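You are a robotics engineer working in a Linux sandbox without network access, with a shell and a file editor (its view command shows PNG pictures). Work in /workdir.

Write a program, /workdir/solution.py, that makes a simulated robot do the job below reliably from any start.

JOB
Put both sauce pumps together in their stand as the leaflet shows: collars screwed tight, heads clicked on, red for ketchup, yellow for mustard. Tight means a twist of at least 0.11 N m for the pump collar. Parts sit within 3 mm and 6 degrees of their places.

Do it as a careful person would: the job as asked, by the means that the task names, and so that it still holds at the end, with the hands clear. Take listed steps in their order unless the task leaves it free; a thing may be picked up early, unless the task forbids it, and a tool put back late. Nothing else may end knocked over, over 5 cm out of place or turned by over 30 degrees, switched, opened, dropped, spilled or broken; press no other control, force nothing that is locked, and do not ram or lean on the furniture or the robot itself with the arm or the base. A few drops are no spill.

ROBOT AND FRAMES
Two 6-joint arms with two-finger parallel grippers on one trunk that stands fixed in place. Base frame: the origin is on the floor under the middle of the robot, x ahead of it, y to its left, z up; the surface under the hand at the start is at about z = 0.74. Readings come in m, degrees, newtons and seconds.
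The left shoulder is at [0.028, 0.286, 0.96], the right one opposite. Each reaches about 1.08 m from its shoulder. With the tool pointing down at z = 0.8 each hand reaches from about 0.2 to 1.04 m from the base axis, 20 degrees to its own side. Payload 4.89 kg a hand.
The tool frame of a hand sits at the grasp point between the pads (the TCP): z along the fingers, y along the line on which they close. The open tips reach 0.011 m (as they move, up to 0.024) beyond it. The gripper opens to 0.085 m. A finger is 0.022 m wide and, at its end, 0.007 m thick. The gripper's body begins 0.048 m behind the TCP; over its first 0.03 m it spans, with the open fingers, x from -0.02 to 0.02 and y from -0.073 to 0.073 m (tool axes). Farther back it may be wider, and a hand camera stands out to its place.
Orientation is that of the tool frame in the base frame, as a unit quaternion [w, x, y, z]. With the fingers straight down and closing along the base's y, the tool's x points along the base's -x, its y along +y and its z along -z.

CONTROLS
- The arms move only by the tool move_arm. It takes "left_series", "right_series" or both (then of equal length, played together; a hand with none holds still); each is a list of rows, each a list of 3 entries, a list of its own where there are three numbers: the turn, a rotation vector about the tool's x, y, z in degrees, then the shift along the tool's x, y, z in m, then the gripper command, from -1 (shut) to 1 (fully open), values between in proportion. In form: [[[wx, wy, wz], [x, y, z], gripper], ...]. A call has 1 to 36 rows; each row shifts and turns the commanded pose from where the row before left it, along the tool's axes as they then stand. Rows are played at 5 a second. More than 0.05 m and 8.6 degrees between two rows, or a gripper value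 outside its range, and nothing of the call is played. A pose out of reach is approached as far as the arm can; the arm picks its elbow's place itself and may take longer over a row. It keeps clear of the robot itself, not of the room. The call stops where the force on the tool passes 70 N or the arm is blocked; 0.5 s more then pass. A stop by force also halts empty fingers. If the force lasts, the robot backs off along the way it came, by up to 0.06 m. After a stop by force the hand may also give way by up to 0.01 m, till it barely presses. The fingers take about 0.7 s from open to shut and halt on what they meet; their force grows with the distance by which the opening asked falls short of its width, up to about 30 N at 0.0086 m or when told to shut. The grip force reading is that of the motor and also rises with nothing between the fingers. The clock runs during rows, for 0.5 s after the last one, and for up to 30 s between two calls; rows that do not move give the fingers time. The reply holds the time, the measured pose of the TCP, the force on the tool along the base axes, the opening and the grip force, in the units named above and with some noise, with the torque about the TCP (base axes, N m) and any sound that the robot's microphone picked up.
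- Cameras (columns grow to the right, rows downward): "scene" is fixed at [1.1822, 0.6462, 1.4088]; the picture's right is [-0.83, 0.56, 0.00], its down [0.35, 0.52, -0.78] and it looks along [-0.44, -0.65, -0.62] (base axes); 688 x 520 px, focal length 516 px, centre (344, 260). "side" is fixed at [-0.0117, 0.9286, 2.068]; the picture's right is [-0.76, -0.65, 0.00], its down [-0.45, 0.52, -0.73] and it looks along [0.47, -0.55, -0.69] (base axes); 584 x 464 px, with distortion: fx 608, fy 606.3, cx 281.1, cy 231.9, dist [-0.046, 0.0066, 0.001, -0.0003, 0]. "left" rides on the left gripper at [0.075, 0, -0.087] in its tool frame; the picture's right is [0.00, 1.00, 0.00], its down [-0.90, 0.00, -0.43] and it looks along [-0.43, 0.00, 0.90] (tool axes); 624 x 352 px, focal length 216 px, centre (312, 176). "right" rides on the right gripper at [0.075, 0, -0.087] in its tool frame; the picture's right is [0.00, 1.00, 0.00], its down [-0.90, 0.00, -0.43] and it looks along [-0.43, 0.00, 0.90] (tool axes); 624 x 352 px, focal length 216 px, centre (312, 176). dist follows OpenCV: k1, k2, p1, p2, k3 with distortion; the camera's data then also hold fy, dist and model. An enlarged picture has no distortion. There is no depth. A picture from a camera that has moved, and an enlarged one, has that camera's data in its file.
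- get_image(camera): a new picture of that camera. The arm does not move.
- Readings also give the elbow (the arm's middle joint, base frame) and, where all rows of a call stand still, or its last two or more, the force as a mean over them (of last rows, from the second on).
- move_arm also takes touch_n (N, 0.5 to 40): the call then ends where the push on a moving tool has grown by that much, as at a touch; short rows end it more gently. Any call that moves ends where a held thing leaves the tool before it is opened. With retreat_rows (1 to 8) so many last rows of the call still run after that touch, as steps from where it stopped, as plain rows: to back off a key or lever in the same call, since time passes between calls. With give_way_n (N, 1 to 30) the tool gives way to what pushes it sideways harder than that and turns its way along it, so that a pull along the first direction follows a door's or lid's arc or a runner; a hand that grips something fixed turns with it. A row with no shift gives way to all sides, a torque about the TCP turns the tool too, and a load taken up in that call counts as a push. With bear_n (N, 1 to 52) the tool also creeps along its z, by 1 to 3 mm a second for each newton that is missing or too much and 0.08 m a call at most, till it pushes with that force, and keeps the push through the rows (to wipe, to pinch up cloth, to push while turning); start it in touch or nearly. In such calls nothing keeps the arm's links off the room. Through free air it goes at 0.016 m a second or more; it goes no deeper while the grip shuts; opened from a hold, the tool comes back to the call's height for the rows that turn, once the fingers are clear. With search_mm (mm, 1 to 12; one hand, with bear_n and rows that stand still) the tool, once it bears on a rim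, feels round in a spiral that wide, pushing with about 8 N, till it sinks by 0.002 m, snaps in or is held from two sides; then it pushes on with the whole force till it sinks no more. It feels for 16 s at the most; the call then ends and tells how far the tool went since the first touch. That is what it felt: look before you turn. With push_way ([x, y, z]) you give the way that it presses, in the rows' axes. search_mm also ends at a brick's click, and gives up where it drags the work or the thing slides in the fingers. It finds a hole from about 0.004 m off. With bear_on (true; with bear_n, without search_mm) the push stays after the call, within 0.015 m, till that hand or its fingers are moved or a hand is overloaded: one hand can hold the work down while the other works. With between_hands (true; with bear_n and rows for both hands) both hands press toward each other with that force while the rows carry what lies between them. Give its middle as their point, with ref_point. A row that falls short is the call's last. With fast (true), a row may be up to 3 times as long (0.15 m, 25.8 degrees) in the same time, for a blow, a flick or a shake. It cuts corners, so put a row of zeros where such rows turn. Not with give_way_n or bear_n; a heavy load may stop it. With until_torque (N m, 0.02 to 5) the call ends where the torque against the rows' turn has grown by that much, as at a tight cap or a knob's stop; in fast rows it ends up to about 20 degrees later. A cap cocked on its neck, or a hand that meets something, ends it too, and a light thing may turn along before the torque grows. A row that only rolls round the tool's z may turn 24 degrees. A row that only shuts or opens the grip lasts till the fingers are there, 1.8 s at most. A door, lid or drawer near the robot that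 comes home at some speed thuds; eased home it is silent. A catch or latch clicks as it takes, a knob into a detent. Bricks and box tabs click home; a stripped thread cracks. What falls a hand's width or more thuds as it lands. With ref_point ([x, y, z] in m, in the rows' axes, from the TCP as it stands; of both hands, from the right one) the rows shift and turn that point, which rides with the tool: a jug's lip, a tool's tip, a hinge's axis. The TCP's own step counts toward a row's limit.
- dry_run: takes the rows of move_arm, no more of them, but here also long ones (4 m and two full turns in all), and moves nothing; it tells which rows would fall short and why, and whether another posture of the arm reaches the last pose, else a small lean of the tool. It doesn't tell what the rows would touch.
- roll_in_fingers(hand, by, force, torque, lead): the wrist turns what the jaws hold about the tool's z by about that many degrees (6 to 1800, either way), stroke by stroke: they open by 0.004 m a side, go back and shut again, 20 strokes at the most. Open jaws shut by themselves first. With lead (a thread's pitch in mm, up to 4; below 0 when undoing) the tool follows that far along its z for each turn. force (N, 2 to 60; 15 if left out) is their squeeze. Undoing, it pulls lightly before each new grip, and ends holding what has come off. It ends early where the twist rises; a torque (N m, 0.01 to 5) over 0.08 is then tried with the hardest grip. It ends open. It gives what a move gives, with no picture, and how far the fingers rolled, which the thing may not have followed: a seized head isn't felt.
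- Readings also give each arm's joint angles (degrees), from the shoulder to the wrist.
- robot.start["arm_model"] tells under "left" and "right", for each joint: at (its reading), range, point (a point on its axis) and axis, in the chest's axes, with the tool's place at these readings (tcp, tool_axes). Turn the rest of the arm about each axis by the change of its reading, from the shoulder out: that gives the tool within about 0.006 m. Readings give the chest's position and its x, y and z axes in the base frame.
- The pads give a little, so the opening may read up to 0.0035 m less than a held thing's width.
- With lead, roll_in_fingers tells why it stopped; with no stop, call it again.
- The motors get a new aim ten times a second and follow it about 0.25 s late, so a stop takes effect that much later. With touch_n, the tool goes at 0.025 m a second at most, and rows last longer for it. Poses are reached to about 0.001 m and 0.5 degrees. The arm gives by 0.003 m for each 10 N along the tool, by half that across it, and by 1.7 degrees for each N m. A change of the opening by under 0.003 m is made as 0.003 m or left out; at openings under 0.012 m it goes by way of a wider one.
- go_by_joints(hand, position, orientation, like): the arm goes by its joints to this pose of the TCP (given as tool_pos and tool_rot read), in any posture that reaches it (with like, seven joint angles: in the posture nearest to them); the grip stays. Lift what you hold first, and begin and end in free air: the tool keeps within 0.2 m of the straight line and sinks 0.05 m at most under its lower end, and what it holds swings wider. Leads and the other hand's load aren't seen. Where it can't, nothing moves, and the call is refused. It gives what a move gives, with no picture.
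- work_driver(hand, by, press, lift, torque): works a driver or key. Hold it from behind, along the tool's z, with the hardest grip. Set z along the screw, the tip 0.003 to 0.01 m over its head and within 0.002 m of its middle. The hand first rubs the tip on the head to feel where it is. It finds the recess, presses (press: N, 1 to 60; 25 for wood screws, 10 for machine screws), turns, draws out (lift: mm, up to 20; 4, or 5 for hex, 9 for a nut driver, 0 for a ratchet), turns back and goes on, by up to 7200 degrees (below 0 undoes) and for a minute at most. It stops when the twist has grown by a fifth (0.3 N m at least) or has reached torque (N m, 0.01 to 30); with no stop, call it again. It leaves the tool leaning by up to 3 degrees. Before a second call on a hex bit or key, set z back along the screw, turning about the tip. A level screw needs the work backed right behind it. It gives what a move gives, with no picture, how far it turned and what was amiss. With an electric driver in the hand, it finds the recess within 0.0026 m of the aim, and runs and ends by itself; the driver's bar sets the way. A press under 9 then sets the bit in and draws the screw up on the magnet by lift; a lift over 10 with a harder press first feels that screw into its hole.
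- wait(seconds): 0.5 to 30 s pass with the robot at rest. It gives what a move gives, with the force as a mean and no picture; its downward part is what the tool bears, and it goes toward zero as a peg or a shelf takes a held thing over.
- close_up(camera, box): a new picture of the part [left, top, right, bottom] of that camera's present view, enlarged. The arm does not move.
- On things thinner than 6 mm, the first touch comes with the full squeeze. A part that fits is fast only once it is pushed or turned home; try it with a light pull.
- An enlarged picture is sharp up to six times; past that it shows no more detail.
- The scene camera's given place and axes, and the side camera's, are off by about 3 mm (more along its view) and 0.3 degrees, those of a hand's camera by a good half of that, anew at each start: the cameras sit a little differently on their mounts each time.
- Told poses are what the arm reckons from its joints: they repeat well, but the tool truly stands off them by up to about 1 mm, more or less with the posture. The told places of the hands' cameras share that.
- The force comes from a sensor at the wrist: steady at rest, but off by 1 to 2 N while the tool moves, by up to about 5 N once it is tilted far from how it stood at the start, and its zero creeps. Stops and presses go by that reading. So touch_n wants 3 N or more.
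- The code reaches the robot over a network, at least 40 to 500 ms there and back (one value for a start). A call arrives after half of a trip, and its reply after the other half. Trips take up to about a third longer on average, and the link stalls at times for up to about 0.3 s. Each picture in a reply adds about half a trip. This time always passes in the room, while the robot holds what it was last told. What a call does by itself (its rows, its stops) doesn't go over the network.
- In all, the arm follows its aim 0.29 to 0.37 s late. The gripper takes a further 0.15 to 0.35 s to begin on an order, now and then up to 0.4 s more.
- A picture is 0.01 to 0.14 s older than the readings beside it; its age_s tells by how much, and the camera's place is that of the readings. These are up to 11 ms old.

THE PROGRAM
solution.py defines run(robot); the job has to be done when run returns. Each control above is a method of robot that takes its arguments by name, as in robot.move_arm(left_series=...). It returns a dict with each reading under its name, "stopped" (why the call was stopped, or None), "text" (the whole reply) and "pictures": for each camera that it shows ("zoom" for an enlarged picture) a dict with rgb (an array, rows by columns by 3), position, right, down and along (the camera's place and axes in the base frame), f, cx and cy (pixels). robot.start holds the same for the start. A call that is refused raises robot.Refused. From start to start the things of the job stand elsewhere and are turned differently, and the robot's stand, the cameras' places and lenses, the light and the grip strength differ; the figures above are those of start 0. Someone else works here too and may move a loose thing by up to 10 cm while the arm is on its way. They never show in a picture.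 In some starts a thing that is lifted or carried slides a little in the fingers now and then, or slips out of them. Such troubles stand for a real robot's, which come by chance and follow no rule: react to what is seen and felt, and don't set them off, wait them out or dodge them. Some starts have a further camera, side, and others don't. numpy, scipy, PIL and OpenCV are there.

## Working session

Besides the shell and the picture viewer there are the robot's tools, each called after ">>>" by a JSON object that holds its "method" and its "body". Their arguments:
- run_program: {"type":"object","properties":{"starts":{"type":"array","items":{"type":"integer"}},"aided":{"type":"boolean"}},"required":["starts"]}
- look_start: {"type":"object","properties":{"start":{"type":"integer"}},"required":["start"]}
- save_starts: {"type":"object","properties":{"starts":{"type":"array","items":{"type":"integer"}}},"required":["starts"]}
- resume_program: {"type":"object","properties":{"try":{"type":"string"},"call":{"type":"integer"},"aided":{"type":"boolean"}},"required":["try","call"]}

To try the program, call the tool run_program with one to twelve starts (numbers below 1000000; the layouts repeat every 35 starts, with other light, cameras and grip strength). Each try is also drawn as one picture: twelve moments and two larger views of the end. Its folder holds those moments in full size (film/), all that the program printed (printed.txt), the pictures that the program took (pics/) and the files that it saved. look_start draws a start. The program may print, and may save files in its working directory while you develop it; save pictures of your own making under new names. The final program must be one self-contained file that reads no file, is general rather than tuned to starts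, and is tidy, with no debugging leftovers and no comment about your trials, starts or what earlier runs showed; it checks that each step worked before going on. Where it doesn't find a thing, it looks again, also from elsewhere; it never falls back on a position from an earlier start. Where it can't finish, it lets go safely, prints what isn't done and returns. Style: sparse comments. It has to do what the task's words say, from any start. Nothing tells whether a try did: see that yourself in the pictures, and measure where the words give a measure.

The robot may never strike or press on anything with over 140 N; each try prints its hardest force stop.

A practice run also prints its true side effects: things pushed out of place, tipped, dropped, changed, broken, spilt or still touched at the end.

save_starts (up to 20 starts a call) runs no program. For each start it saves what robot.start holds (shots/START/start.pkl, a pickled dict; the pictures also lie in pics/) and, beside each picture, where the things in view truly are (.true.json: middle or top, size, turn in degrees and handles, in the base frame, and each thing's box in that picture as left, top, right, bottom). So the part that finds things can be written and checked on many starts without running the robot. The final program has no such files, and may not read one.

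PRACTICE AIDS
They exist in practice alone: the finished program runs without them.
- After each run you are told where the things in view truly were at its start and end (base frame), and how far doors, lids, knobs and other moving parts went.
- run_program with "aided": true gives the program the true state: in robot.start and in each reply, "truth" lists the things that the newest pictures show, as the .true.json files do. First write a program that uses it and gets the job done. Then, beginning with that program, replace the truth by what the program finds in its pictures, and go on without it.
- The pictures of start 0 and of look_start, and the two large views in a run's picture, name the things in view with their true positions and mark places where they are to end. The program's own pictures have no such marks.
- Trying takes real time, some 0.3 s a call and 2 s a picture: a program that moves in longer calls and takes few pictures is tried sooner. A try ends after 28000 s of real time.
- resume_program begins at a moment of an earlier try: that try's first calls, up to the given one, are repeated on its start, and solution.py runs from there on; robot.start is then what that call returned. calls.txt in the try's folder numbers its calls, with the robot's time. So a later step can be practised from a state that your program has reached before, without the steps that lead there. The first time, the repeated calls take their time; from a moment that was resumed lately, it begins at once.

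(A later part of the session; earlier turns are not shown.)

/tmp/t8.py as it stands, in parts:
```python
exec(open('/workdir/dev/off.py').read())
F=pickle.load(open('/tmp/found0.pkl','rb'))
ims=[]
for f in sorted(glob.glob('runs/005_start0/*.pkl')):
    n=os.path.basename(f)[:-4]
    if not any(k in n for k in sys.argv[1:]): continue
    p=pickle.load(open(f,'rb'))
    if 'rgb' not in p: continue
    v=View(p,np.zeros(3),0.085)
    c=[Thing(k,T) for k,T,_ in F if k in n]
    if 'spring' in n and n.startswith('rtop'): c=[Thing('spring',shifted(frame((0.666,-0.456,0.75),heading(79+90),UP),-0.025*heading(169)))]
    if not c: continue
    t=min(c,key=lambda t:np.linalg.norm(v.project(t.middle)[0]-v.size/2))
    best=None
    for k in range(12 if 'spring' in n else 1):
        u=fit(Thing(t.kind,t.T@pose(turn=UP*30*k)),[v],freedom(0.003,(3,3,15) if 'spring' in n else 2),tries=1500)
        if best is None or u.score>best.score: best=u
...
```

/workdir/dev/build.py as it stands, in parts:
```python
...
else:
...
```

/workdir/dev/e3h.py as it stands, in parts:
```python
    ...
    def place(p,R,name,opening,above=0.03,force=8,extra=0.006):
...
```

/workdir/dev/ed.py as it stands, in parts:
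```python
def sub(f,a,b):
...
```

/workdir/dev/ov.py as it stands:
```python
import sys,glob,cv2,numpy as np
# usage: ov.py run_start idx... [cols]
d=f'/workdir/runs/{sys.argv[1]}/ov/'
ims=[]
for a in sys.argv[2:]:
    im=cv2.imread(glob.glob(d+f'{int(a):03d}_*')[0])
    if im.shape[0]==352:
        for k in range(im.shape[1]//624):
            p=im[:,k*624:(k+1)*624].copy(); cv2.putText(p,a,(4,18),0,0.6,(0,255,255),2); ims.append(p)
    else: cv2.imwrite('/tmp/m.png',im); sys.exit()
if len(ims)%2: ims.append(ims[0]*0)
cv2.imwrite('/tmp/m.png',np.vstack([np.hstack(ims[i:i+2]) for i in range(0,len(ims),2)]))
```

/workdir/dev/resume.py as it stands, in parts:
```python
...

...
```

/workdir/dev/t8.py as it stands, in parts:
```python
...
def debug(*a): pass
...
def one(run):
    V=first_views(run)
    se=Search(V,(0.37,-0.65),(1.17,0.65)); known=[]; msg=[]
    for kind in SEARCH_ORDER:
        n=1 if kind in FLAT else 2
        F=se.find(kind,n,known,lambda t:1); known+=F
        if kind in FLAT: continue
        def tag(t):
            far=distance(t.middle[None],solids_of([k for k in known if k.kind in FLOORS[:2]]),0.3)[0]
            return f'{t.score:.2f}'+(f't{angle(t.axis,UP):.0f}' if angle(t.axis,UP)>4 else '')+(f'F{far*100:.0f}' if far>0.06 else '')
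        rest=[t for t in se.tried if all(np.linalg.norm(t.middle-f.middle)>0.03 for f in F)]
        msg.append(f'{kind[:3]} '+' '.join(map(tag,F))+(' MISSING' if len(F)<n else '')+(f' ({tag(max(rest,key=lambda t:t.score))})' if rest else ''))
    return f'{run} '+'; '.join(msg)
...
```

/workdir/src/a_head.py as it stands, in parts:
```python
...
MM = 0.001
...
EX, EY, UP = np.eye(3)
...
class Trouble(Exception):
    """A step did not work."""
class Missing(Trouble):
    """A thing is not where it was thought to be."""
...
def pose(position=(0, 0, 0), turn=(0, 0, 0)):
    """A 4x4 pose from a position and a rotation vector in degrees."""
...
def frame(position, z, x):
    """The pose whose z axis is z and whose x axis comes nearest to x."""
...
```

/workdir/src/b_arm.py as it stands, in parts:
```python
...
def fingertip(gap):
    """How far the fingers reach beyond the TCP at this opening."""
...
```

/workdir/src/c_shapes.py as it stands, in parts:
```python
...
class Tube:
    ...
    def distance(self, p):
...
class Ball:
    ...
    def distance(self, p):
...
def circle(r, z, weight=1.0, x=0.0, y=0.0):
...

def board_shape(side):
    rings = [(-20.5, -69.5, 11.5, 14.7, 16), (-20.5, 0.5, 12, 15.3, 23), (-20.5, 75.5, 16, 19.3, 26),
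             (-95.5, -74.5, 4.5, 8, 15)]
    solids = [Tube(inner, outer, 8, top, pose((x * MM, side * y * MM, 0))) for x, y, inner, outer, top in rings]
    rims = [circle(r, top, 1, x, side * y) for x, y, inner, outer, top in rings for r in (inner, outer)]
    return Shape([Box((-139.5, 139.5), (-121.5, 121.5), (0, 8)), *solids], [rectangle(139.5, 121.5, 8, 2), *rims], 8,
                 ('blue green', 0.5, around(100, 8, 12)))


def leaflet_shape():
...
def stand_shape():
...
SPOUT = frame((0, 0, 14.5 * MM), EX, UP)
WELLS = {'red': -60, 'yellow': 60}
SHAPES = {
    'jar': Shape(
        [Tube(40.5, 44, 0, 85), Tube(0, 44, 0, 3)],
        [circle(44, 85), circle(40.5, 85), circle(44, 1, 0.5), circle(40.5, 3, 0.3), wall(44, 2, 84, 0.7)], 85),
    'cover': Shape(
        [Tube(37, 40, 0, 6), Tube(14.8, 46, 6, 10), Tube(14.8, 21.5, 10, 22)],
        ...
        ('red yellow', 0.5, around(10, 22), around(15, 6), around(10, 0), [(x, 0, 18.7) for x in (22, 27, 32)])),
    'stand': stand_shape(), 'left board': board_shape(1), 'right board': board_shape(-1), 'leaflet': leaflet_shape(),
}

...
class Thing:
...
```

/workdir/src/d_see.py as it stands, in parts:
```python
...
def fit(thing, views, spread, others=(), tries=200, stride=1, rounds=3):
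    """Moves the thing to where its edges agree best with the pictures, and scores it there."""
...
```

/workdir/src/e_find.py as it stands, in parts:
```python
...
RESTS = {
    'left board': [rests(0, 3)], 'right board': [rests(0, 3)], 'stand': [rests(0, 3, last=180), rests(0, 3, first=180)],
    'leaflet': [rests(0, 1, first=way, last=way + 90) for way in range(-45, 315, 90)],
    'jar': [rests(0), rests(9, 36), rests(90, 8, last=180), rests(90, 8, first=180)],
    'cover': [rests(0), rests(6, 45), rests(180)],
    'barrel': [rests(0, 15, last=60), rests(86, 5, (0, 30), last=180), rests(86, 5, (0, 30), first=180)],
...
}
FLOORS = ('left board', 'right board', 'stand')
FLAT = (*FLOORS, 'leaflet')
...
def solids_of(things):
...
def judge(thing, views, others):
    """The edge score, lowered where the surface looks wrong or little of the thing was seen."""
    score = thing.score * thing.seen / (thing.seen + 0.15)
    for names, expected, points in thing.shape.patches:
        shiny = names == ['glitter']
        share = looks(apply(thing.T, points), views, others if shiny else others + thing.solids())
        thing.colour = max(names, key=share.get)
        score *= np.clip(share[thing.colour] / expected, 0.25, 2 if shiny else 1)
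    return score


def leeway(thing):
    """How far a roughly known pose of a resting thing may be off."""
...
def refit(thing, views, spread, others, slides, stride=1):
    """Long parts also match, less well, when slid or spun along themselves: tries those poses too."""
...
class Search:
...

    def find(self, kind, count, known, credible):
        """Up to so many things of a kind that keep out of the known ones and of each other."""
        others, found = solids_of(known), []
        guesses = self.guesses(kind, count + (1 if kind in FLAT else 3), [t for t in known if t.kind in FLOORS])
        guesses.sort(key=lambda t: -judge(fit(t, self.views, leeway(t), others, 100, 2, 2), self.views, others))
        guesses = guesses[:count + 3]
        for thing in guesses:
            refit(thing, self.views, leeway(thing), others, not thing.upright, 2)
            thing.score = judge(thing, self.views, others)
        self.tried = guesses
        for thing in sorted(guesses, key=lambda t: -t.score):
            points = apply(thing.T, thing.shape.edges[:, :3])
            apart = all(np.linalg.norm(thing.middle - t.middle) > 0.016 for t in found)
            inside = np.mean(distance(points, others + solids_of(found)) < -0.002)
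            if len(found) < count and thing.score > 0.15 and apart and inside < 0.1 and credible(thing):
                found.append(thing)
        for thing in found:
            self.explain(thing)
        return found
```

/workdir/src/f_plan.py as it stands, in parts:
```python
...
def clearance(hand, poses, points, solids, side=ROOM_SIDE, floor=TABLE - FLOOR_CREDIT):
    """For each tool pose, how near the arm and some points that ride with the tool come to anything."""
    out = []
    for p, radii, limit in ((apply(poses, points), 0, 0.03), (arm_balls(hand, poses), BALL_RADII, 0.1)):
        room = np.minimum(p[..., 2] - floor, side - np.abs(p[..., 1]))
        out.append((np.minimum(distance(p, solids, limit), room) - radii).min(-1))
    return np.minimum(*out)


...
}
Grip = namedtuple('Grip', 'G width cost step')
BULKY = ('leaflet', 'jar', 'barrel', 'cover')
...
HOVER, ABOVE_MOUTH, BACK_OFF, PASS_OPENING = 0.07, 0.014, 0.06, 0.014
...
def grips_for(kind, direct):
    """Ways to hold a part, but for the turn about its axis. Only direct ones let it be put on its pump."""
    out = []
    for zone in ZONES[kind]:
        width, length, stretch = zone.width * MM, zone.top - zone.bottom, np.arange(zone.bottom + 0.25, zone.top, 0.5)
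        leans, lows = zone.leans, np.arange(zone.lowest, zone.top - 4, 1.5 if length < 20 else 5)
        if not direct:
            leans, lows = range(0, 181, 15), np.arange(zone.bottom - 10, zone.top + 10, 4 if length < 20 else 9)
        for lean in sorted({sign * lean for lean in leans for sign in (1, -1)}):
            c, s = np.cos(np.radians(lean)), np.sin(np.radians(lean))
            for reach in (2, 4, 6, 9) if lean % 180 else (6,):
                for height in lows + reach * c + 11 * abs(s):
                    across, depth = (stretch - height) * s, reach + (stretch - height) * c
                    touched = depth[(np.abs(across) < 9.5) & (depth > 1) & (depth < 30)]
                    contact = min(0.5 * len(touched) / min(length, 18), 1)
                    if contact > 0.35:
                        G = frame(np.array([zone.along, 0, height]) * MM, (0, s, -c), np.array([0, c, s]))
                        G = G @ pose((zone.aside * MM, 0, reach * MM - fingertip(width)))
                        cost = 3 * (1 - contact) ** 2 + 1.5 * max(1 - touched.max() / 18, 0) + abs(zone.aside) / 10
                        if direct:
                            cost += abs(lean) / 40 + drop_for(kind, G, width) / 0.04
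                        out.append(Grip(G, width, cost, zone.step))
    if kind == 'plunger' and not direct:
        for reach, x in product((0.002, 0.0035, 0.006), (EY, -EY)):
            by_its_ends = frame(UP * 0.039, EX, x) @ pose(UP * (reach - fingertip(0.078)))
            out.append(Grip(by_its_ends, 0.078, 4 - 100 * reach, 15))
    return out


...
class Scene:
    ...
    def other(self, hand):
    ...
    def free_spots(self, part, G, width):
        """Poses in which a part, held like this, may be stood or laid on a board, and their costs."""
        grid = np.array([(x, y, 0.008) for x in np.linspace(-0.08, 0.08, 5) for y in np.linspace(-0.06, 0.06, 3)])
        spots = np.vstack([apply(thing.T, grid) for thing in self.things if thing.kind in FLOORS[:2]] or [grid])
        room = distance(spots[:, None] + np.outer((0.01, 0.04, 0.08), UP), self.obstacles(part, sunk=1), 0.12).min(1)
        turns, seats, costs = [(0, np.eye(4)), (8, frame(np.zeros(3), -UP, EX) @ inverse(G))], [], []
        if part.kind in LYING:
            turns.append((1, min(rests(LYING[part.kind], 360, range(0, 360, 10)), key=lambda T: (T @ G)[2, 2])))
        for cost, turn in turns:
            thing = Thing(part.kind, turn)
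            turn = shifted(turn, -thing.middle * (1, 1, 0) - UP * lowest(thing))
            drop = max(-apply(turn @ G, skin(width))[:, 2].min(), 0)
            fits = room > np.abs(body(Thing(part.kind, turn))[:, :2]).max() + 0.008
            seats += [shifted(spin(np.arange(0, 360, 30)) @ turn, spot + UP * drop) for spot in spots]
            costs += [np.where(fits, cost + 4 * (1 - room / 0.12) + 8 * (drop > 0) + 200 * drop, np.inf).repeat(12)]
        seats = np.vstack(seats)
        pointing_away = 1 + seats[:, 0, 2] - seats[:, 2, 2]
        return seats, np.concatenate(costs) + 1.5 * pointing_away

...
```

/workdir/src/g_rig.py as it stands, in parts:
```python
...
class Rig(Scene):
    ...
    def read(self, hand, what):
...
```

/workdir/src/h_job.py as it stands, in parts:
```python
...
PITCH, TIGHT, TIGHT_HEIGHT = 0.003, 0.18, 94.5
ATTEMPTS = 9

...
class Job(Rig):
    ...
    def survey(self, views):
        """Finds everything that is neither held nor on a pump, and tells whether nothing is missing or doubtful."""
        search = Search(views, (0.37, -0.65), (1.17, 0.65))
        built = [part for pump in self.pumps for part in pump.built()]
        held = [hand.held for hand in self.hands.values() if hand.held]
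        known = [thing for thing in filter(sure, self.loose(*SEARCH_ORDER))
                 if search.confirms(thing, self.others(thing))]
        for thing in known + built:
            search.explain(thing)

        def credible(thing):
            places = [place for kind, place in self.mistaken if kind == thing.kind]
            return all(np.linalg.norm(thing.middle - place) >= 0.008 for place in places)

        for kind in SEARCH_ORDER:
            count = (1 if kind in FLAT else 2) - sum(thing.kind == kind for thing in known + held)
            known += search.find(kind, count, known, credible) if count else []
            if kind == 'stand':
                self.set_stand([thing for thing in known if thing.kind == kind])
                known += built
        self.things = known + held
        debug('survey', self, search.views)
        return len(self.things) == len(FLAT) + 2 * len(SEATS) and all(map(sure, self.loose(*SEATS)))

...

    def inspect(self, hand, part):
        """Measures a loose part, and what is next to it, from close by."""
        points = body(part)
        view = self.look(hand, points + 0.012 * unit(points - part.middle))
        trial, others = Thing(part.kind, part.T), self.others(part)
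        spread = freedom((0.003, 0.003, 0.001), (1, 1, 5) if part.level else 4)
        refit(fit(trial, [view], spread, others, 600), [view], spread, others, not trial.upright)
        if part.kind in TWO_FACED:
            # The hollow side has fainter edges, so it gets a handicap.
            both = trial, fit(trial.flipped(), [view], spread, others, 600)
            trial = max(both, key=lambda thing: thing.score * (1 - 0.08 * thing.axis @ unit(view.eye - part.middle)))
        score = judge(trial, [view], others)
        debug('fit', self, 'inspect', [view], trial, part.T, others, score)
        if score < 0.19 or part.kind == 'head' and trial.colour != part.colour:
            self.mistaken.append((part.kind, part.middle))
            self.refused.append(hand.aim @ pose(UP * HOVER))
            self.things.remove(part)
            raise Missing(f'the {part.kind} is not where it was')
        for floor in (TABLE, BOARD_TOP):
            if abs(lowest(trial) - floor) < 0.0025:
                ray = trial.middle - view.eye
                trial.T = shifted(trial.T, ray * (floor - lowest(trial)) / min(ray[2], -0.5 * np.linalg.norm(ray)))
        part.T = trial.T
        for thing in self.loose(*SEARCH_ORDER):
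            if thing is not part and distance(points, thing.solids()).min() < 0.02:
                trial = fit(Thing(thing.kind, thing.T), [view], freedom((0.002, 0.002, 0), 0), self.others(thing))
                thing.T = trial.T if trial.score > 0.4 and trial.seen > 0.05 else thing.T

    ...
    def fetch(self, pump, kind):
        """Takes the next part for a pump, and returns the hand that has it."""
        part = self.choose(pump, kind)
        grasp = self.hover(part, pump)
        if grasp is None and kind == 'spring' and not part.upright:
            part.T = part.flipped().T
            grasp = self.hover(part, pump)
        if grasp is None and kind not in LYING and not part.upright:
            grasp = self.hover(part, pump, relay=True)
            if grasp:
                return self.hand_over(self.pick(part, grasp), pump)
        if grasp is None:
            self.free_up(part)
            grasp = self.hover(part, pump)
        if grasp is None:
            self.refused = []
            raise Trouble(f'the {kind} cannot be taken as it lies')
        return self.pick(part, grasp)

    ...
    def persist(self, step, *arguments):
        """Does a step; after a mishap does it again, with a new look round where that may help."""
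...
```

View /tmp/m.png

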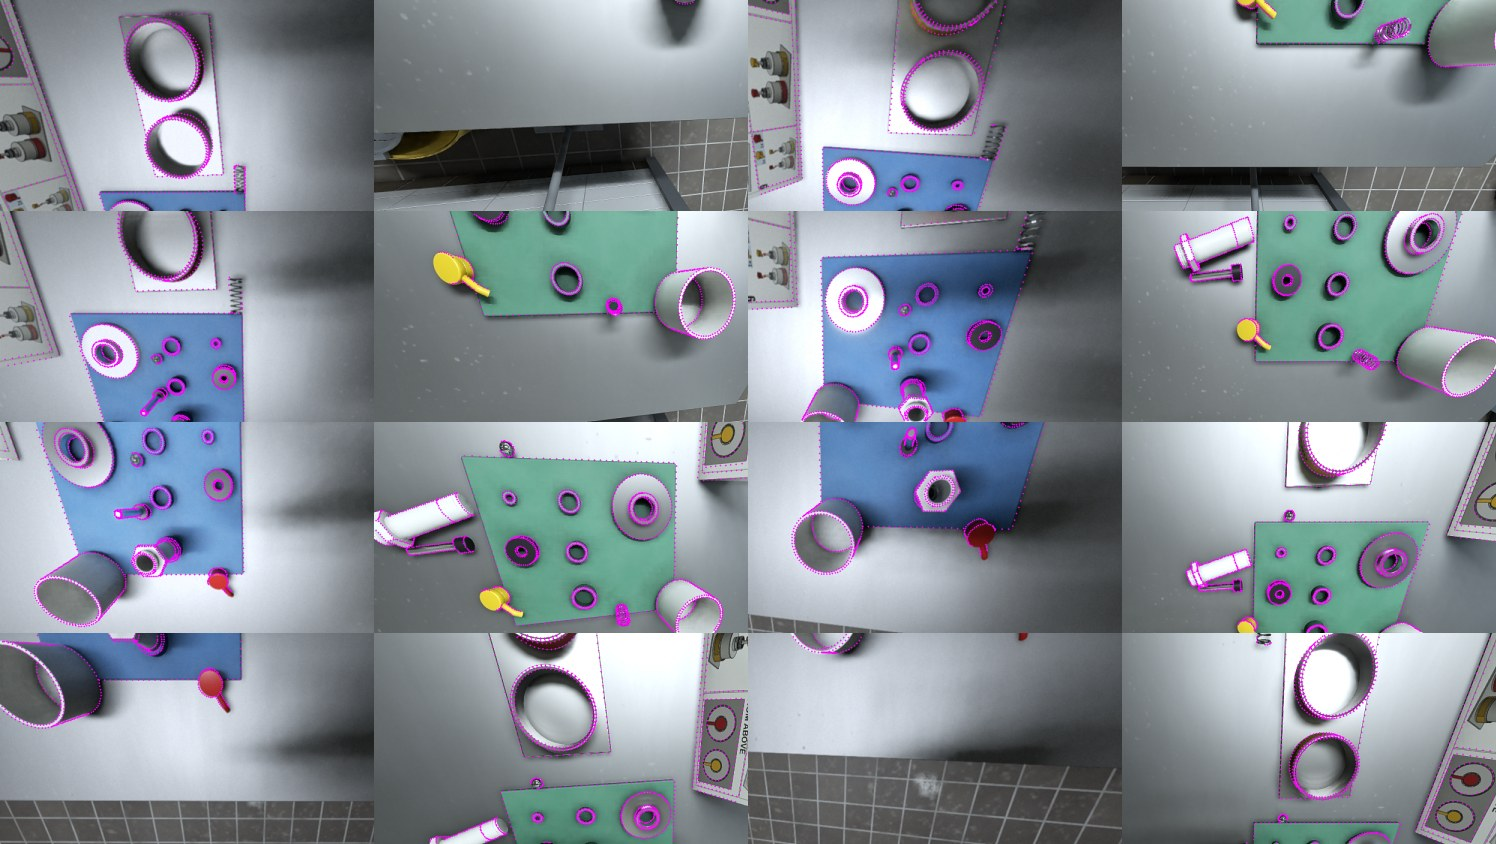

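```bash
cd /workdir && cp -r src bak/src_041 && cat dev/ed.py && cat > /tmp/e1.py <<'EOF'
exec(open('/workdir/dev/ed.py').read())
sub('c_shapes','''def board_shape(side):
    rings = [(-20.5, -69.5, 11.5, 14.7, 16), (-20.5, 0.5, 12, 15.3, 23), (-20.5, 75.5, 16, 19.3, 26),
             (-95.5, -74.5, 4.5, 8, 15)]
    solids = [Tube(inner, outer, 8, top, pose((x * MM, side * y * MM, 0))) for x, y, inner, outer, top in rings]
    rims = [circle(r, top, 1, x, side * y) for x, y, inner, outer, top in rings for r in (inner, outer)]
''','''def board_shape(side):
    rings = RINGS.values()
    solids = [Tube(inner, outer, 8, top, pose((x * MM, side * y * MM, 0))) for x, y, _, inner, outer, top in rings]
    rims = [circle(r, top, 1, x, side * y) for x, y, _, inner, outer, top in rings for r in (inner, outer)]
''')
sub('c_shapes','''WELLS = {'red': -60, 'yellow': 60}
''','''WELLS = {'red': -60, 'yellow': 60}
BOARDS = {'left board': 1, 'right board': -1}
# The holders on a board: where a part stands in them, their radii and their height.
RINGS = {'spring': (-20.5, -69.5, 8, 11.5, 14.7, 16), 'plunger': (-20.5, 0.5, 8, 12, 15.3, 23),
         'barrel': (-20.5, 75.5, 8, 16, 19.3, 26), 'ball': (-95.5, -74.5, 13.6, 4.5, 8, 15)}
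''')
sub('c_shapes','''    'stand': stand_shape(), 'left board': board_shape(1), 'right board': board_shape(-1), 'leaflet': leaflet_shape(),
''','''    'stand': stand_shape(), 'leaflet': leaflet_shape(), **{kind: board_shape(side) for kind, side in BOARDS.items()},
''')
sub('e_find',"""FLOORS = ('left board', 'right board', 'stand')""","""FLOORS = (*BOARDS, 'stand')""")
sub('e_find','''    """The edge score, lowered where the surface looks wrong or little of the thing was seen."""
    score = thing.score * thing.seen / (thing.seen + 0.15)
''','''    """The edge score, lowered where little was seen, the surface looks wrong or the mirror image fits better."""
    score = thing.score * thing.seen / (thing.seen + 0.15)
    for twin in set(BOARDS) - {thing.kind} if thing.kind in BOARDS else ():
        score *= 0.5 if fit(Thing(twin, thing.T), views, leeway(thing), others, 0, 2, 1).score > thing.score else 1
''')
sub('e_find','''        out = []
        for family in RESTS[kind]:''','''        out = [Thing(kind, board.T @ pose(np.multiply(RINGS[kind][:3], (MM, MM * BOARDS[board.kind], MM))))
               for board in boards if kind in RINGS and board.kind in BOARDS]
        for family in RESTS[kind]:''')
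sub('e_find','''    def find(self, kind, count, known, credible):
        """Up to so many things of a kind that keep out of the known ones and of each other."""
        others, found = solids_of(known), []
        guesses = self.guesses(kind, count + (1 if kind in FLAT else 3), [t for t in known if t.kind in FLOORS])
        guesses.sort(key=lambda t: -judge(fit(t, self.views, leeway(t), others, 100, 2, 2), self.views, others))
        guesses = guesses[:count + 3]
        for thing in guesses:
            refit(thing, self.views, leeway(thing), others, not thing.upright, 2)
            thing.score = judge(thing, self.views, others)
''','''    def find(self, kind, count, known, credit):
        """Up to so many things of a kind that keep out of the known ones and of each other."""
        others, floors, found = solids_of(known), [thing for thing in known if thing.kind in FLOORS], []

        def worth(thing):
            astray = kind not in FLAT and distance(thing.middle, solids_of(floors), 1) > 0.13
            return judge(thing, self.views, others) * credit(thing) * (0.75 if astray else 1)

        guesses = self.guesses(kind, count + (1 if kind in FLAT else 3), floors)
        guesses.sort(key=lambda t: -worth(fit(t, self.views, leeway(t), others, 100, 2, 2)))
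        guesses = guesses[:count + 3]
        for thing in guesses:
            thing.score = worth(refit(thing, self.views, leeway(thing), others, not thing.upright, 2))
''')
sub('e_find','''thing.score > 0.15 and apart and inside < 0.1 and credible(thing):''','''thing.score > 0.15 and apart and inside < 0.1:''')
sub('f_plan',"thing.kind in FLOORS[:2]","thing.kind in BOARDS")
sub('h_job','''        def credible(thing):
            places = [place for kind, place in self.mistaken if kind == thing.kind]
            return all(np.linalg.norm(thing.middle - place) >= 0.008 for place in places)
''','''        def credit(thing):
            places = [place for kind, place in self.mistaken if kind == thing.kind]
            return 0.65 ** sum(np.linalg.norm(thing.middle - place) < 0.015 for place in places)
''')
sub('h_job',"known, credible)","known, credit)")
sub('h_job','''    def inspect(self, hand, part):''','''    def doubt(self, part, trouble):
        """Forgets a part, and makes the next search think less of the like at that place."""
        self.mistaken.append((part.kind, part.middle))
        self.things.remove(part)
        return Missing(f'the {part.kind} {trouble}')

    def inspect(self, hand, part):''')
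sub('h_job','''        score = judge(trial, [view], others)
        debug('fit', self, 'inspect', [view], trial, part.T, others, score)
        if score < 0.19 or part.kind == 'head' and trial.colour != part.colour:
            self.mistaken.append((part.kind, part.middle))
            self.refused.append(hand.aim @ pose(UP * HOVER))
            self.things.remove(part)
            raise Missing(f'the {part.kind} is not where it was')
''','''        score = 0.85 * trial.score if part.kind == 'spring' else judge(trial, [view], others)
        debug('fit', self, 'inspect', [view], trial, part.T, others, score)
        if score < 0.19 or part.kind == 'head' and trial.colour != part.colour:
            self.refused.append(hand.aim @ pose(UP * HOVER))
            raise self.doubt(part, 'is not where it was')
''')
sub('h_job','''            raise Trouble(f'the {kind} cannot be taken as it lies')''','''            raise self.doubt(part, 'cannot be taken as it lies')''')
sub('h_job',"ATTEMPTS = 9","ATTEMPTS = 14")
EOF
python3 /tmp/e1.py; grep -n "class Trouble" -A8 src/a_head.py; sed -i 's/known,lambda t:1)/known,lambda t:1)/' dev/t8.py; export OMP_NUM_THREADS=1; python3 dev/t8.py 036_start10 036_start16 041_start80 038_start73 041_start83 024_start30 038_start76 041_start84
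```

```text
def sub(f,a,b):
    f='/workdir/src/'+f+'.py'; s=open(f).read(); assert s.count(a)==1,(f,a,s.count(a)); open(f,'w').write(s.replace(a,b))
def between(f,a,b,new):
    f='/workdir/src/'+f+'.py'; s=open(f).read(); i=s.index(a); j=s.index(b,i) if b else len(s); open(f,'w').write(s[:i]+new+s[j:])
19:class Trouble(Exception):
20-    """A step did not work."""
21-
22-
23-class Missing(Trouble):
24-    """A thing is not where it was thought to be."""
25-
26-
27-# ---------------------------------------------------------------- poses
036_start10 jar 0.60 0.41t10; cov 0.51 0.43; hea 0.67 0.32; bar 0.51 0.30 (0.27t88F11); col 0.39 0.29 (0.16t91F11); plu 0.40 0.34 (0.27t95); spr 0.30 0.25 (0.08); bal 0.32 0.31 (0.31)
036_start16 jar 0.65 0.54t9 (0.35t90F23); cov 0.53 0.51; hea 0.67 0.45; bar 0.52t86 0.31t88 (0.25t82F7); col 0.44 0.40t23 (0.21t94); plu 0.40 0.22t87 (0.20t93); spr 0.54t89 0.28 (0.08); bal 0.48 0.34 (0.33)
041_start80 jar 0.59 0.57t10 (0.38t89F23); cov 0.54 0.48; hea 0.64 0.45t20; bar 0.48 0.39 (0.38t86F8); col 0.38 0.36 (0.21t90F10); plu 0.40 0.37 (0.24t92F10); spr 0.38 0.23 (0.09); bal 0.50 0.38 (0.32)
038_start73 jar 0.61t9 0.52t10 (0.30t87); cov 0.53 0.43; hea 0.64t22 0.32; bar 0.59t86F6 0.34; col 0.42 0.36 (0.26t93F6); plu 0.48t95F6 0.36 (0.35t91F9); spr 0.37 0.29t90 (0.11); bal 0.73 0.41 (0.36)
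041_start83 jar 0.53t90F30 0.51 (0.48t8); cov 0.50 0.47; hea 0.56 0.41t21; bar 0.42 0.41 (0.29t92F24); col 0.40 0.38t18 (0.29t87F20); plu 0.42 0.40 (0.23t94); spr 0.39t88 0.30 (0.09); bal 0.44 0.44 (0.28)
024_start30 jar 0.64 0.59 (0.48t92F30); cov 0.56 0.46; hea 0.63 0.46; bar 0.46 0.43 (0.25t91F24); col 0.40 0.37t19 (0.24t88F20); plu 0.54t95F7 0.32t90 (0.22t95); spr 0.37 0.22 (0.08); bal 0.49 0.39 (0.30)
038_start76 jar 0.69t8 0.51t8 (0.38t90F23); cov 0.50 0.47; hea 0.64 0.27; bar 0.40 0.38 (0.40t85F11); col 0.44 0.42 (0.24t87F11); plu 0.40 0.39 (0.27t95); spr 0.26t88 0.24 (0.10); bal 0.47 0.42 (0.22)
041_start84 jar 0.51 0.47; cov 0.54 0.37; hea 0.52 0.48t18; bar 0.39 0.37 (0.23t92); col 0.33t18 0.32 (0.22t89); plu 0.47 0.38 (0.21t95); spr 0.30 0.21t87 (0.10); bal 0.45 0.38 (0.31)
```

```bash
cd /workdir && cat > /tmp/e2.py <<'EOF'
exec(open('/workdir/dev/ed.py').read())
sub('e_find',"solids_of(floors), 1) > 0.13","solids_of(floors), 0.2) > 0.13")
sub('c_shapes','''# The holders on a board: where a part stands in them, their radii and their height.
RINGS = {'spring': (-20.5, -69.5, 8, 11.5, 14.7, 16), 'plunger': (-20.5, 0.5, 8, 12, 15.3, 23),
         'barrel': (-20.5, 75.5, 8, 16, 19.3, 26), 'ball': (-95.5, -74.5, 13.6, 4.5, 8, 15)}
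''','''# The holders on a board: their places, radii and heights.
RINGS = {'spring': (-20.5, -69.5, 11.5, 14.7, 16), 'plunger': (-20.5, 0.5, 12, 15.3, 23),
         'barrel': (-20.5, 75.5, 16, 19.3, 26), 'ball': (-95.5, -74.5, 4.5, 8, 15)}
''')
s=open('/workdir/src/c_shapes.py').read().replace("for x, y, _, inner","for x, y, inner"); open('/workdir/src/c_shapes.py','w').write(s)
sub('e_find','''        out = [Thing(kind, board.T @ pose(np.multiply(RINGS[kind][:3], (MM, MM * BOARDS[board.kind], MM))))
               for board in boards if kind in RINGS and board.kind in BOARDS]
''','''        out = [Thing(kind, board.T @ pose(np.array([RINGS[kind][0], RINGS[kind][1] * BOARDS[board.kind], 8]) * MM))
               for board in boards if kind in ('barrel', 'spring', 'plunger') and board.kind in BOARDS]
''')
EOF
python3 /tmp/e2.py; grep -n "=== plunger red" -A32 runs/036_start16/log.txt | cut -c1-300;  python3 dev/ov.py 036_start16 1
```

```text
137:  === plunger red
138-   call 253 cpu 71
139-    grasp left plunger at [ 663.4  601.1  748.3] tilt 93 lean 18/75 low 33.0 open 26
140-    #68 inspect plunger s0.28 seen 0.70 judged 0.23 moved [ 9.6  3.1  0.3] 2.3d tilt 90.7 TRUE err [-136.   396.2  -38.4] tilt 0
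141-  shut 0.0 for 10.0
142-  TROUBLE [261 t529.6] Missing: the plunger could not be taken
143-  #69 survey left b 0.47; right  0.51; stand 0.37; leafle 0.43; head 0.66; head 0.45; collar 0.43; collar 0.40 t24; plunge 0.40; jar 0.54; cover 0.51; barrel 0.32; ball 0.33; spring 0.54; jar 0.66; cover 0.53; barrel 0.51; ball 0.48; spring 0.28; plunge 0.33 t86
144-    grasp left plunger at [ 810.2  208.2  786.1] tilt 0 lean 0/0 low 38.0 open 26
145-    #70 inspect plunger s0.68 seen 0.61 judged 0.55 moved [-0.  -0.1  0.1] 0.1d tilt 0.1 TRUE err [ 1.1  0.1 -0.8] tilt 0
146-  shut 9.7 for 10.0
147-    #71 landmark barrel s0.47 seen 0.40 moved [-0.1  0.2  0. ] 0.0d tilt 0.0 TRUE err [ 1.3 -0.3  0. ] tilt 0
148-    #72 twin barrel s0.57 seen 0.39 moved [-2.1  0.2  0.1] 0.0d tilt 0.0 TRUE err [-0.8 -0.2  0.1] tilt 0
149-    #73 part plunger s0.57 seen 0.68 moved [-0.5  0.2  1.7] 0.5d tilt 0.6 TRUE err [ 1.4 -0.5 -0.4] tilt 0
150-  lowered: short -0.1 of depth 33.0, drop 0.0
151-    #74 landmark barrel s0.60 seen 0.47 moved [-0.1 -0.1  0. ] 0.0d tilt 0.0 TRUE err [ 1.2 -0.4  0. ] tilt 0
152-    #75 twin barrel s0.67 seen 0.40 moved [-2.1  0.2  0.2] 0.0d tilt 0.0 TRUE err [-0.9 -0.2  0.2] tilt 0
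153-    #76 part plunger s0.67 seen 0.68 moved [ 0.3  0.1  0.1] 0.5d tilt 0.5 TRUE err [ 1.4  0.2  0.1] tilt 0
154-  seated: off [ 0.1  0.9  0.1] tilt 0.5 yaw 63.7
155-  === plunger yellow
156-   call 302 cpu 79
157-    #77 inspect plunger s0.55 seen 0.69 judged 0.46 moved [ 0.5 -0.4  0.5] 0.5d tilt 85.7 TRUE err [-0.5 -0.  -0.6] tilt 85
158-    grasp right plunger at [ 645.5 -111.   753.3] tilt 86 lean 4/90 low -1.0 open 37
159-    #78 inspect plunger s0.64 seen 0.69 judged 0.53 moved [ 0.   0.4 -0.1] 0.1d tilt 85.5 TRUE err [-0.4  0.4 -0.7] tilt 85
160-  shut 19.9 for 21.0
161-  set down plunger at [ 904. -225.  773.] tilt 94
162-    [312 t628.2] right at [ 903.3 -224.9  773.4] F [-0.1  0.   2. ] gap 19.9 {'touch_n': 4} stopped in row 17 (right hand): the force on the tool changed by as mu []
163-    grasp right plunger at [ 875.5 -224.8  756.2] tilt 94 lean 19/75 low 38.0 open 26
164-    #79 inspect plunger s0.60 seen 0.71 judged 0.49 moved [-0.4 -0.  -0.2] 0.4d tilt 94.4 TRUE err [-0.9  0.1 -0. ] tilt 95
165-  shut 9.7 for 10.0
166-    #80 landmark barrel s0.49 seen 0.07 moved [ 0.  -0.1 -0. ] 0.0d tilt 0.0 TRUE err [-1.2 -0.4  0. ] tilt 0
167-    #81 twin barrel s0.57 seen 0.37 moved [ 1.1  0.1  1.1] 0.0d tilt 0.0 TRUE err [-0.1 -0.2  1.1] tilt 0
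168-    #82 part plunger s0.47 seen 0.92 moved [-0.2 -0.1 -1.3] 0.4d tilt 0.4 TRUE err [-0.4  0.1  0.1] tilt 0
169-  lowered: short 0.5 of depth 33.0, drop 0.0
```

View /tmp/m.png

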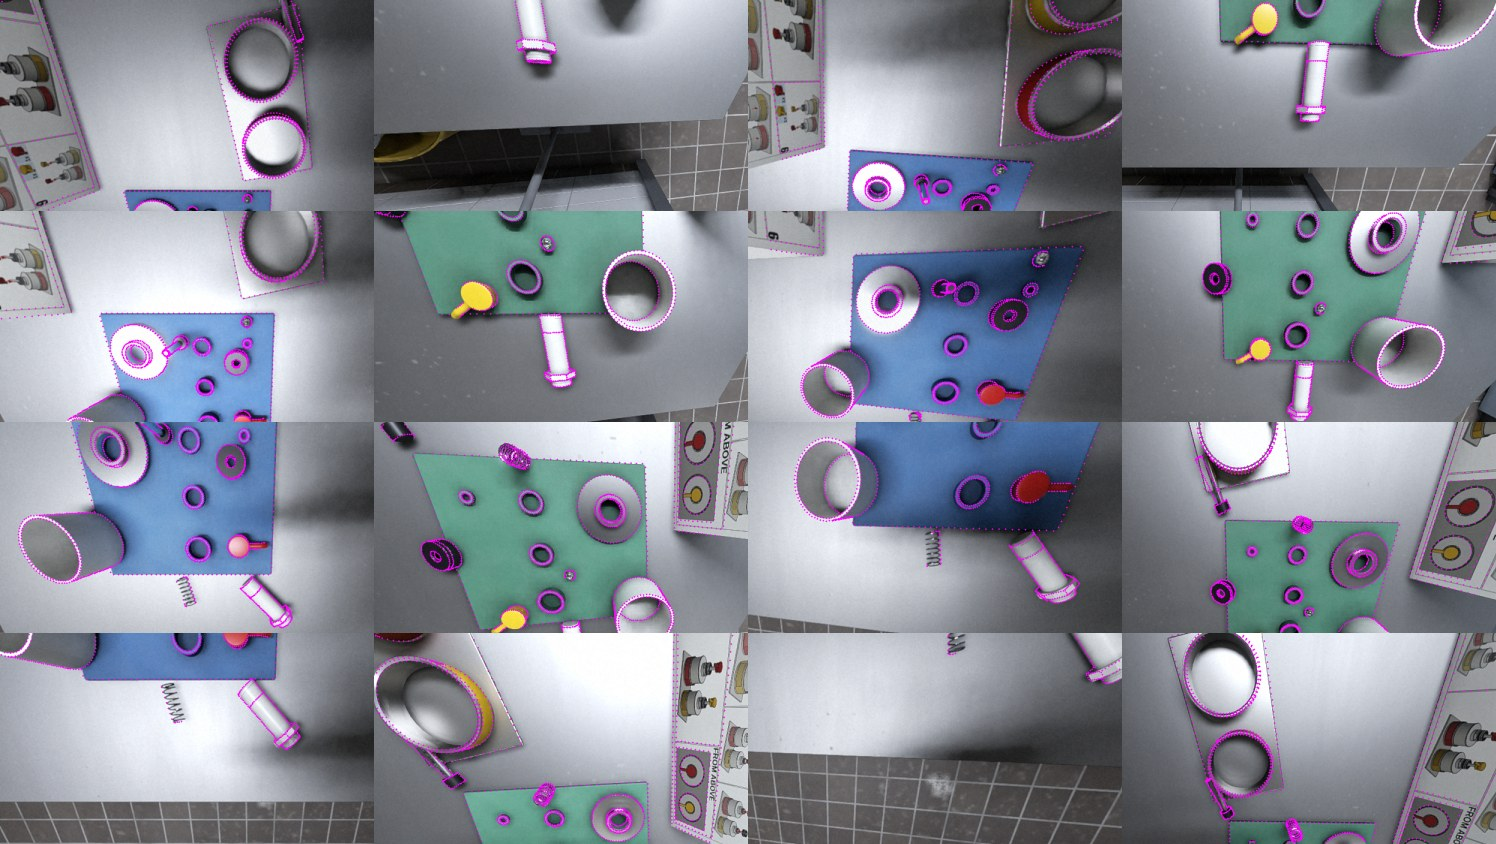

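```bash
cd /workdir && cat > /tmp/e3.py <<'EOF'
exec(open('/workdir/dev/ed.py').read())
sub('f_plan','''    if kind == 'plunger' and not direct:
        for reach, x in product((0.002, 0.0035, 0.006), (EY, -EY)):
            by_its_ends = frame(UP * 0.039, EX, x) @ pose(UP * (reach - fingertip(0.078)))
            out.append(Grip(by_its_ends, 0.078, 4 - 100 * reach, 15))
''','''    if kind in END_GRIPS and not direct:
        length = SHAPES[kind].height
        for reach, aside, x in product(*END_GRIPS[kind], (EY, -EY)):
            G = frame(UP * length / 2, EX, x) @ pose((aside * MM, 0, reach * MM - fingertip(length)))
            out.append(Grip(G, length, 4 + (abs(aside) - reach) / 10, 15))
''')
sub('f_plan','''Grip = namedtuple(''','''# Long parts may also be moved by their ends: how far the fingers then reach past the axis, and how far they are off it.
END_GRIPS = {'plunger': ((2, 3.5, 6), (0,)), 'spring': ((0, 3, 6, 8), (0, 3, -3))}
Grip = namedtuple(''')
EOF
python3 /tmp/e3.py; ls runs/041_start84/state; cat > /tmp/body.py <<'EOF'
def resumed(job, robot):
    for pump in job.pumps:
        job.persist(job.put_on, pump, 'spring')
EOF
python3 dev/resume.py 041_start84 232 /tmp/body.py
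```

```text
131.pkl
180.pkl
196.pkl
214.pkl
232.pkl
3.pkl
442.pkl
47.pkl
66.pkl
82.pkl
2255 lines
```

>>> {"method": "resume_program", "body": {"try": "041_start84", "call": 232, "aided": true}}

```text
start 84: the program ran to its end; ended at 621 s after 51 calls; force stops 0; side effects: none; picture: runs/042_start84/film.png
truly, at the start (base frame, m): sauce pump stand middle [0.763, 0.097, 0.765], turned -91.0 degrees; sauce jar middle [0.901, 0.479, 0.79], turned 0.0 degrees; steel jar cover middle [0.88, 0.325, 0.759], turned -90.0 degrees; pump barrel middle [0.714, 0.37, 0.801], turned 22.0 degrees; valve ball middle [0.718, 0.429, 0.756], turned -155.0 degrees; pump spring middle [0.774, 0.28, 0.773], turned 125.0 degrees; pump plunger middle [0.807, 0.41, 0.787], turned 152.0 degrees; sauce jar middle [0.89, -0.297, 0.79], turned 9.0 degrees; steel jar cover middle [0.887, -0.101, 0.759], turned 85.0 degrees; pump barrel middle [0.774, -0.326, 0.793], turned -15.0 degrees; valve ball middle [0.698, -0.078, 0.756], turned -78.0 degrees; pump spring middle [0.628, -0.114, 0.75], turned 82.0 degrees; pump plunger middle [0.72, -0.21, 0.787], turned -74.0 degrees; pump collar middle [0.665, 0.261, 0.754], turned 155.0 degrees; red pump head middle [0.755, 0.53, 0.754], turned 175.0 degrees; pump collar middle [0.756, -0.067, 0.756], turned 96.0 degrees
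truly, at the end (base frame, m): sauce pump stand middle [0.763, 0.097, 0.765], turned -91.0 degrees; sauce jar middle [0.764, 0.156, 0.79], turned -74.0 degrees; steel jar cover middle [0.764, 0.156, 0.838], turned -75.0 degrees; pump barrel middle [0.764, 0.156, 0.817], turned -14.0 degrees; valve ball middle [0.765, 0.156, 0.777], turned 128.0 degrees; pump spring middle [0.765, 0.155, 0.812], turned 55.0 degrees; pump plunger middle [0.807, 0.41, 0.787], turned 152.0 degrees; sauce jar middle [0.762, 0.037, 0.79], turned 98.0 degrees; steel jar cover middle [0.761, 0.036, 0.838], turned -172.0 degrees; pump barrel middle [0.761, 0.037, 0.817], turned 44.0 degrees; valve ball middle [0.761, 0.037, 0.777], turned -172.0 degrees; pump spring middle [0.761, 0.037, 0.812], turned -46.0 degrees; pump plunger middle [0.72, -0.21, 0.787], turned -74.0 degrees; pump collar middle [0.665, 0.261, 0.754], turned 155.0 degrees; red pump head middle [0.755, 0.53, 0.754], turned 175.0 degrees; pump collar middle [0.756, -0.067, 0.756], turned 96.0 degrees
```

```bash
cd /workdir && cut -c1-260 runs/042_start84/log.txt; cat runs/042_start84/printed.txt
```

```text
    grasp left spring at [ 815.8  249.2  751.1] tilt 89 lean 16/75 low 31.0 open 36
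    #1 inspect spring s0.54 seen 0.65 judged 0.46 moved [-3.9  0.4  0.2] 1.4d tilt 90.0 TRUE err [-0.   0.6  1.2] tilt 90
    #2 inspect spring s0.51 seen 0.67 judged 0.43 moved [ 1.9  0.1  0.3] 0.1d tilt 89.9 TRUE err [ 2.   0.8  0.2] tilt 90
    grasp left spring at [ 814.1  249.8  749.9] tilt 90 lean 0/90 low 25.0 open 66
    #3 inspect spring s0.54 seen 0.65 judged 0.46 moved [-0.   1.   0.5] 0.1d tilt 90.0 TRUE err [ 2.1  1.8  0.4] tilt 90
  shut 50.0 for 50.0
  set down spring at [ 876.8  325.1  778.4] tilt 90
    grasp left spring at [ 877.3  325.1  756.7] tilt 90 lean 25/65 low 26.0 open 36
    #4 inspect spring s0.36 seen 0.86 judged 0.31 moved [ 4.   2.9  0.3] 0.6d tilt 90.4 TRUE err [ 5.3 -0.  -1. ] tilt 90
  shut 20.3 for 20.0
    #5 landmark barrel s0.46 seen 0.23 moved [ 0.5  0.1  0. ] 0.0d tilt 0.0 TRUE err [ 2.5  0.2  0. ] tilt 0
    #6 twin barrel s0.56 seen 0.36 moved [-2.3 -0.5 -1. ] 0.0d tilt 0.0 TRUE err [ 0.1 -0.3 -1. ] tilt 0
    #7 part spring s0.38 seen 1.46 moved [ 0.6  0.1 -0.1] 1.0d tilt 1.2 TRUE err [ 1.5  0.5 -3.5] tilt 1
  lowered: short -0.3 of depth 24.9, drop 58.1
    #8 bore barrel s0.75 seen 0.46 moved [-0.3  0.1  0. ] 0.0d tilt 0.0 TRUE err [ 2.2  0.4  0. ] tilt 0
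  bore spring 0.88
  seated: off [ 0.  0.  0.] tilt 0.0 yaw 0.0
    grasp right spring at [ 627.  -112.1  749.9] tilt 90 lean 45/45 low 26.0 open 36
    #9 inspect spring s0.50 seen 0.74 judged 0.42 moved [-1.3 -1.9  0.1] 0.9d tilt 90.7 TRUE err [-2.3 -0.   0.1] tilt 90
  shut 19.6 for 20.0
    #10 landmark barrel s0.60 seen 0.41 moved [ 0.1  0.2 -0. ] 0.0d tilt 0.0 TRUE err [-1.   0.6  0. ] tilt 0
    #11 twin barrel s0.58 seen 0.38 moved [ 2.3  0.2  0.8] 0.0d tilt 0.0 TRUE err [ 1.3  0.8  0.8] tilt 0
    #12 part spring s0.46 seen 1.23 moved [-0.1  0.5  0.2] 0.3d tilt 0.2 TRUE err [-0.7  1.2  1.9] tilt 1
  lowered: short 1.2 of depth 24.1, drop 58.9
    #13 bore barrel s0.69 seen 0.46 moved [ 3.  -0.5  0. ] 0.0d tilt 0.0 TRUE err [ 2.   0.1  0. ] tilt 0
  bore spring 0.93
  seated: off [ 0.  0.  0.] tilt 0.0 yaw 0.0
```

```bash
cd /workdir && cat dev/tplan.py; grep -n "meet the other arm" -B8 -A8 runs/041_start85/log.txt | cut -c1-250
```

```text
exec(open('/workdir/dev/off.py').read())
from multiprocessing import Pool
def one(s):
    F=[Thing(k,T,c) for k,T,c in pickle.load(open(f'/tmp/found{s}.pkl','rb'))]
    hands={h:Hand(h,frame((0.6,0.35*SIDE[h],1.05),-UP,-EX)) for h in SIDE}
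    sc=Scene(hands); sc.things=F; stand=[t for t in F if t.kind=='stand'][0]
    pumps=[Pump(c) for c in WELLS]; out=[]
    for p in pumps: p.parts['stand']=stand
    for kind in SEATS:
        for p in pumps:
            loose=[t for t in F if t.kind==kind and all(t is not q.parts.get(kind) for q in pumps)]
            board=[t for t in F if t.kind==('left board' if p.colour=='red' else 'right board')][0]
            part=min(loose,key=lambda t:np.linalg.norm(t.middle-board.middle))
            t0=time.time()
            g=sc.grasp(part,list(hands.values()),p)
            m=f'{kind[:4]}'
            if g is None:
                m+=f' NONE tilt {angle(part.axis,UP):.0f} at {part.middle*1000} {time.time()-t0:.1f}s'; t0=time.time()
                g=sc.grasp(part,list(hands.values()),None)
                m+=f' transfer {g and (g.hand.name,g.width)} {time.time()-t0:.1f}s'
                out.append(m); part.T=p.seat(kind); p.parts[kind]=part; continue
            h=g.hand; G=inverse(part.T)@g.T; pc,pl=sc.placing(h,part,G,g.width,p); t1=time.time()
            m+=f' {h.name[0]} c{pc:.1f} t{angle(part.axis,UP):.0f} l{angle(g.T[:3,2],-UP):.0f}/{angle(G[:3,2],-UP):.0f} d{pl.drop*1000:.0f} {t1-t0:.1f}s'
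            try:
                o=sc.other(h); mouth=p.mouth(kind)[:3,3]
                pts=mouth+np.vstack([around(0.012,z) for z in (0.002,0.02)])
                own=at(pl.hover@MOUNT)-mouth
                av=[x for T in (g.T,g.hover,pl.hover,pl.final,pl.away) for x in arm_solids(h.name,T,0.085)]
                W=sc.viewpoint(o,pts,0.27,(25,38,55),own,av,hand_solids(pl.hover,g.width)); t2=time.time()
                n=len(sc.route(o,W)); o.aim=W
                h.gap=g.opening; n2=len(sc.route(h,g.hover)); h.aim=g.lifted; h.gap=g.width; h.held=part; h.hold=G
                n3=len(sc.route(h,pl.hover))
                m+=f' w{abs(wrap(bearing(at(W@MOUNT)-mouth)-bearing(own))):.0f} {t2-t1:.1f}s r{n},{n2},{n3} {time.time()-t2:.1f}s'
            except Trouble as e: m+=' TROUBLE '+str(e)
            h.aim=pl.away; h.held=None; h.gap=pl.opening
            part.T=p.seat(kind); p.parts[kind]=part
            if kind=='collar':
                try: t0=time.time(); ho,hold,st=sc.wrench(p); m+=f' W {ho.name[0]} {len(st)*8-8} {time.time()-t0:.1f}s'
                except Trouble as e: m+=' TROUBLE '+str(e)
            out.append(m)
    return f'START {s}\n  '+'\n  '.join(' | '.join(out[i:i+2]) for i in range(0,16,2))
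if __name__=='__main__':
    S=[int(a) for a in sys.argv[1:]] or STARTS
    with Pool(2) as p:
        for m in p.imap(one,S): print(m)
144-   call 206 cpu 56
145-    #74 inspect plunger s0.46 seen 0.47 judged 0.35 moved [-0.4  1.   0.2] 1.0d tilt 85.4 TRUE err [ 1.3 -1.2  4.5] tilt 95
146-    grasp left plunger at [ 700.3  203.7  753.5] tilt 85 lean 5/90 low -1.0 open 37
147-    #75 inspect plunger s0.47 seen 0.46 judged 0.35 moved [ 0.2 -0.3  0. ] 0.2d tilt 85.2 TRUE err [ 1.5 -1.7  5.5] tilt 95
148-  shut 20.5 for 21.0
149-  set down plunger at [ 902.1  385.9  772.9] tilt 94
150-    [216 t452.4] left at [ 901.7  385.6  773.1] F [-0.2  0.5  1. ] gap 20.1 {'touch_n': 4} stopped in row 17 (left hand): the force on the tool changed by as muc []
151-    grasp left plunger at [ 873.8  385.7  756.2] tilt 94 lean 19/75 low 38.0 open 26
152:    [219 t460.5] right at [ 606.9  218.2  952.5] F [ 2.4 -0.9  0.5] gap 85.1 {}  ['right hand out of reach, approached as far as the arm can: row 17 (row 17: the arm would meet the other arm; short by 0.011 m and 1.0 degrees)']
153:    [220 t461.4] right at [ 607.4  217.6  952.8] F [ 2.3 -0.9  0.5] gap 85.1 {}  ['right hand out of reach, approached as far as the arm can: row 1 (row 1: the arm would meet the other arm; short by 0.011 m and 1.0 degrees)']
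154:    [221 t462.4] right at [ 607.4  217.6  952.8] F [ 2.3 -0.8  0.7] gap 85.1 {}  ['right hand out of reach, approached as far as the arm can: row 1 (row 1: the arm would meet the other arm; short by 0.012 m and 1.0 degrees)']
155-  TROUBLE [221 t462.4] Missing: the right arm was stopped on its way
156-  #76 survey left b 0.49; right  0.47; stand 0.39; leafle 0.44; head 0.61; head 0.51; collar 0.41; plunge 0.47; plunge 0.35 t93; jar 0.59; cover 0.57; barrel 0.40; ball 0.54; spring 0.40; jar 0.57; cover 0.46; barrel 0.49; ball 0.49; spring 0.28;
157-    grasp left plunger at [ 875.5  385.5  756.3] tilt 93 lean 48/45 low 28.0 open 26
158-    #77 inspect plunger s0.69 seen 0.61 judged 0.56 moved [-0.5 -0.1 -1.2] 1.8d tilt 94.5 TRUE err [ 1.  -0.5 -1. ] tilt 95
159-  shut 9.5 for 10.0
160-    #78 landmark barrel s0.40 seen 0.08 moved [-0.   0.3  0. ] 0.0d tilt 0.0 TRUE err [ 0.4 -0.6  0. ] tilt 0
161-    #79 twin barrel s0.47 seen 0.39 moved [-1.4  1.  -0.2] 0.0d tilt 0.0 TRUE err [-1.   0.4 -0.2] tilt 0
162-    #80 part plunger s0.54 seen 0.91 moved [-0.3 -1.7 -0.9] 0.7d tilt 0.7 TRUE err [ 1.  -0.6 -0.2] tilt 0
```

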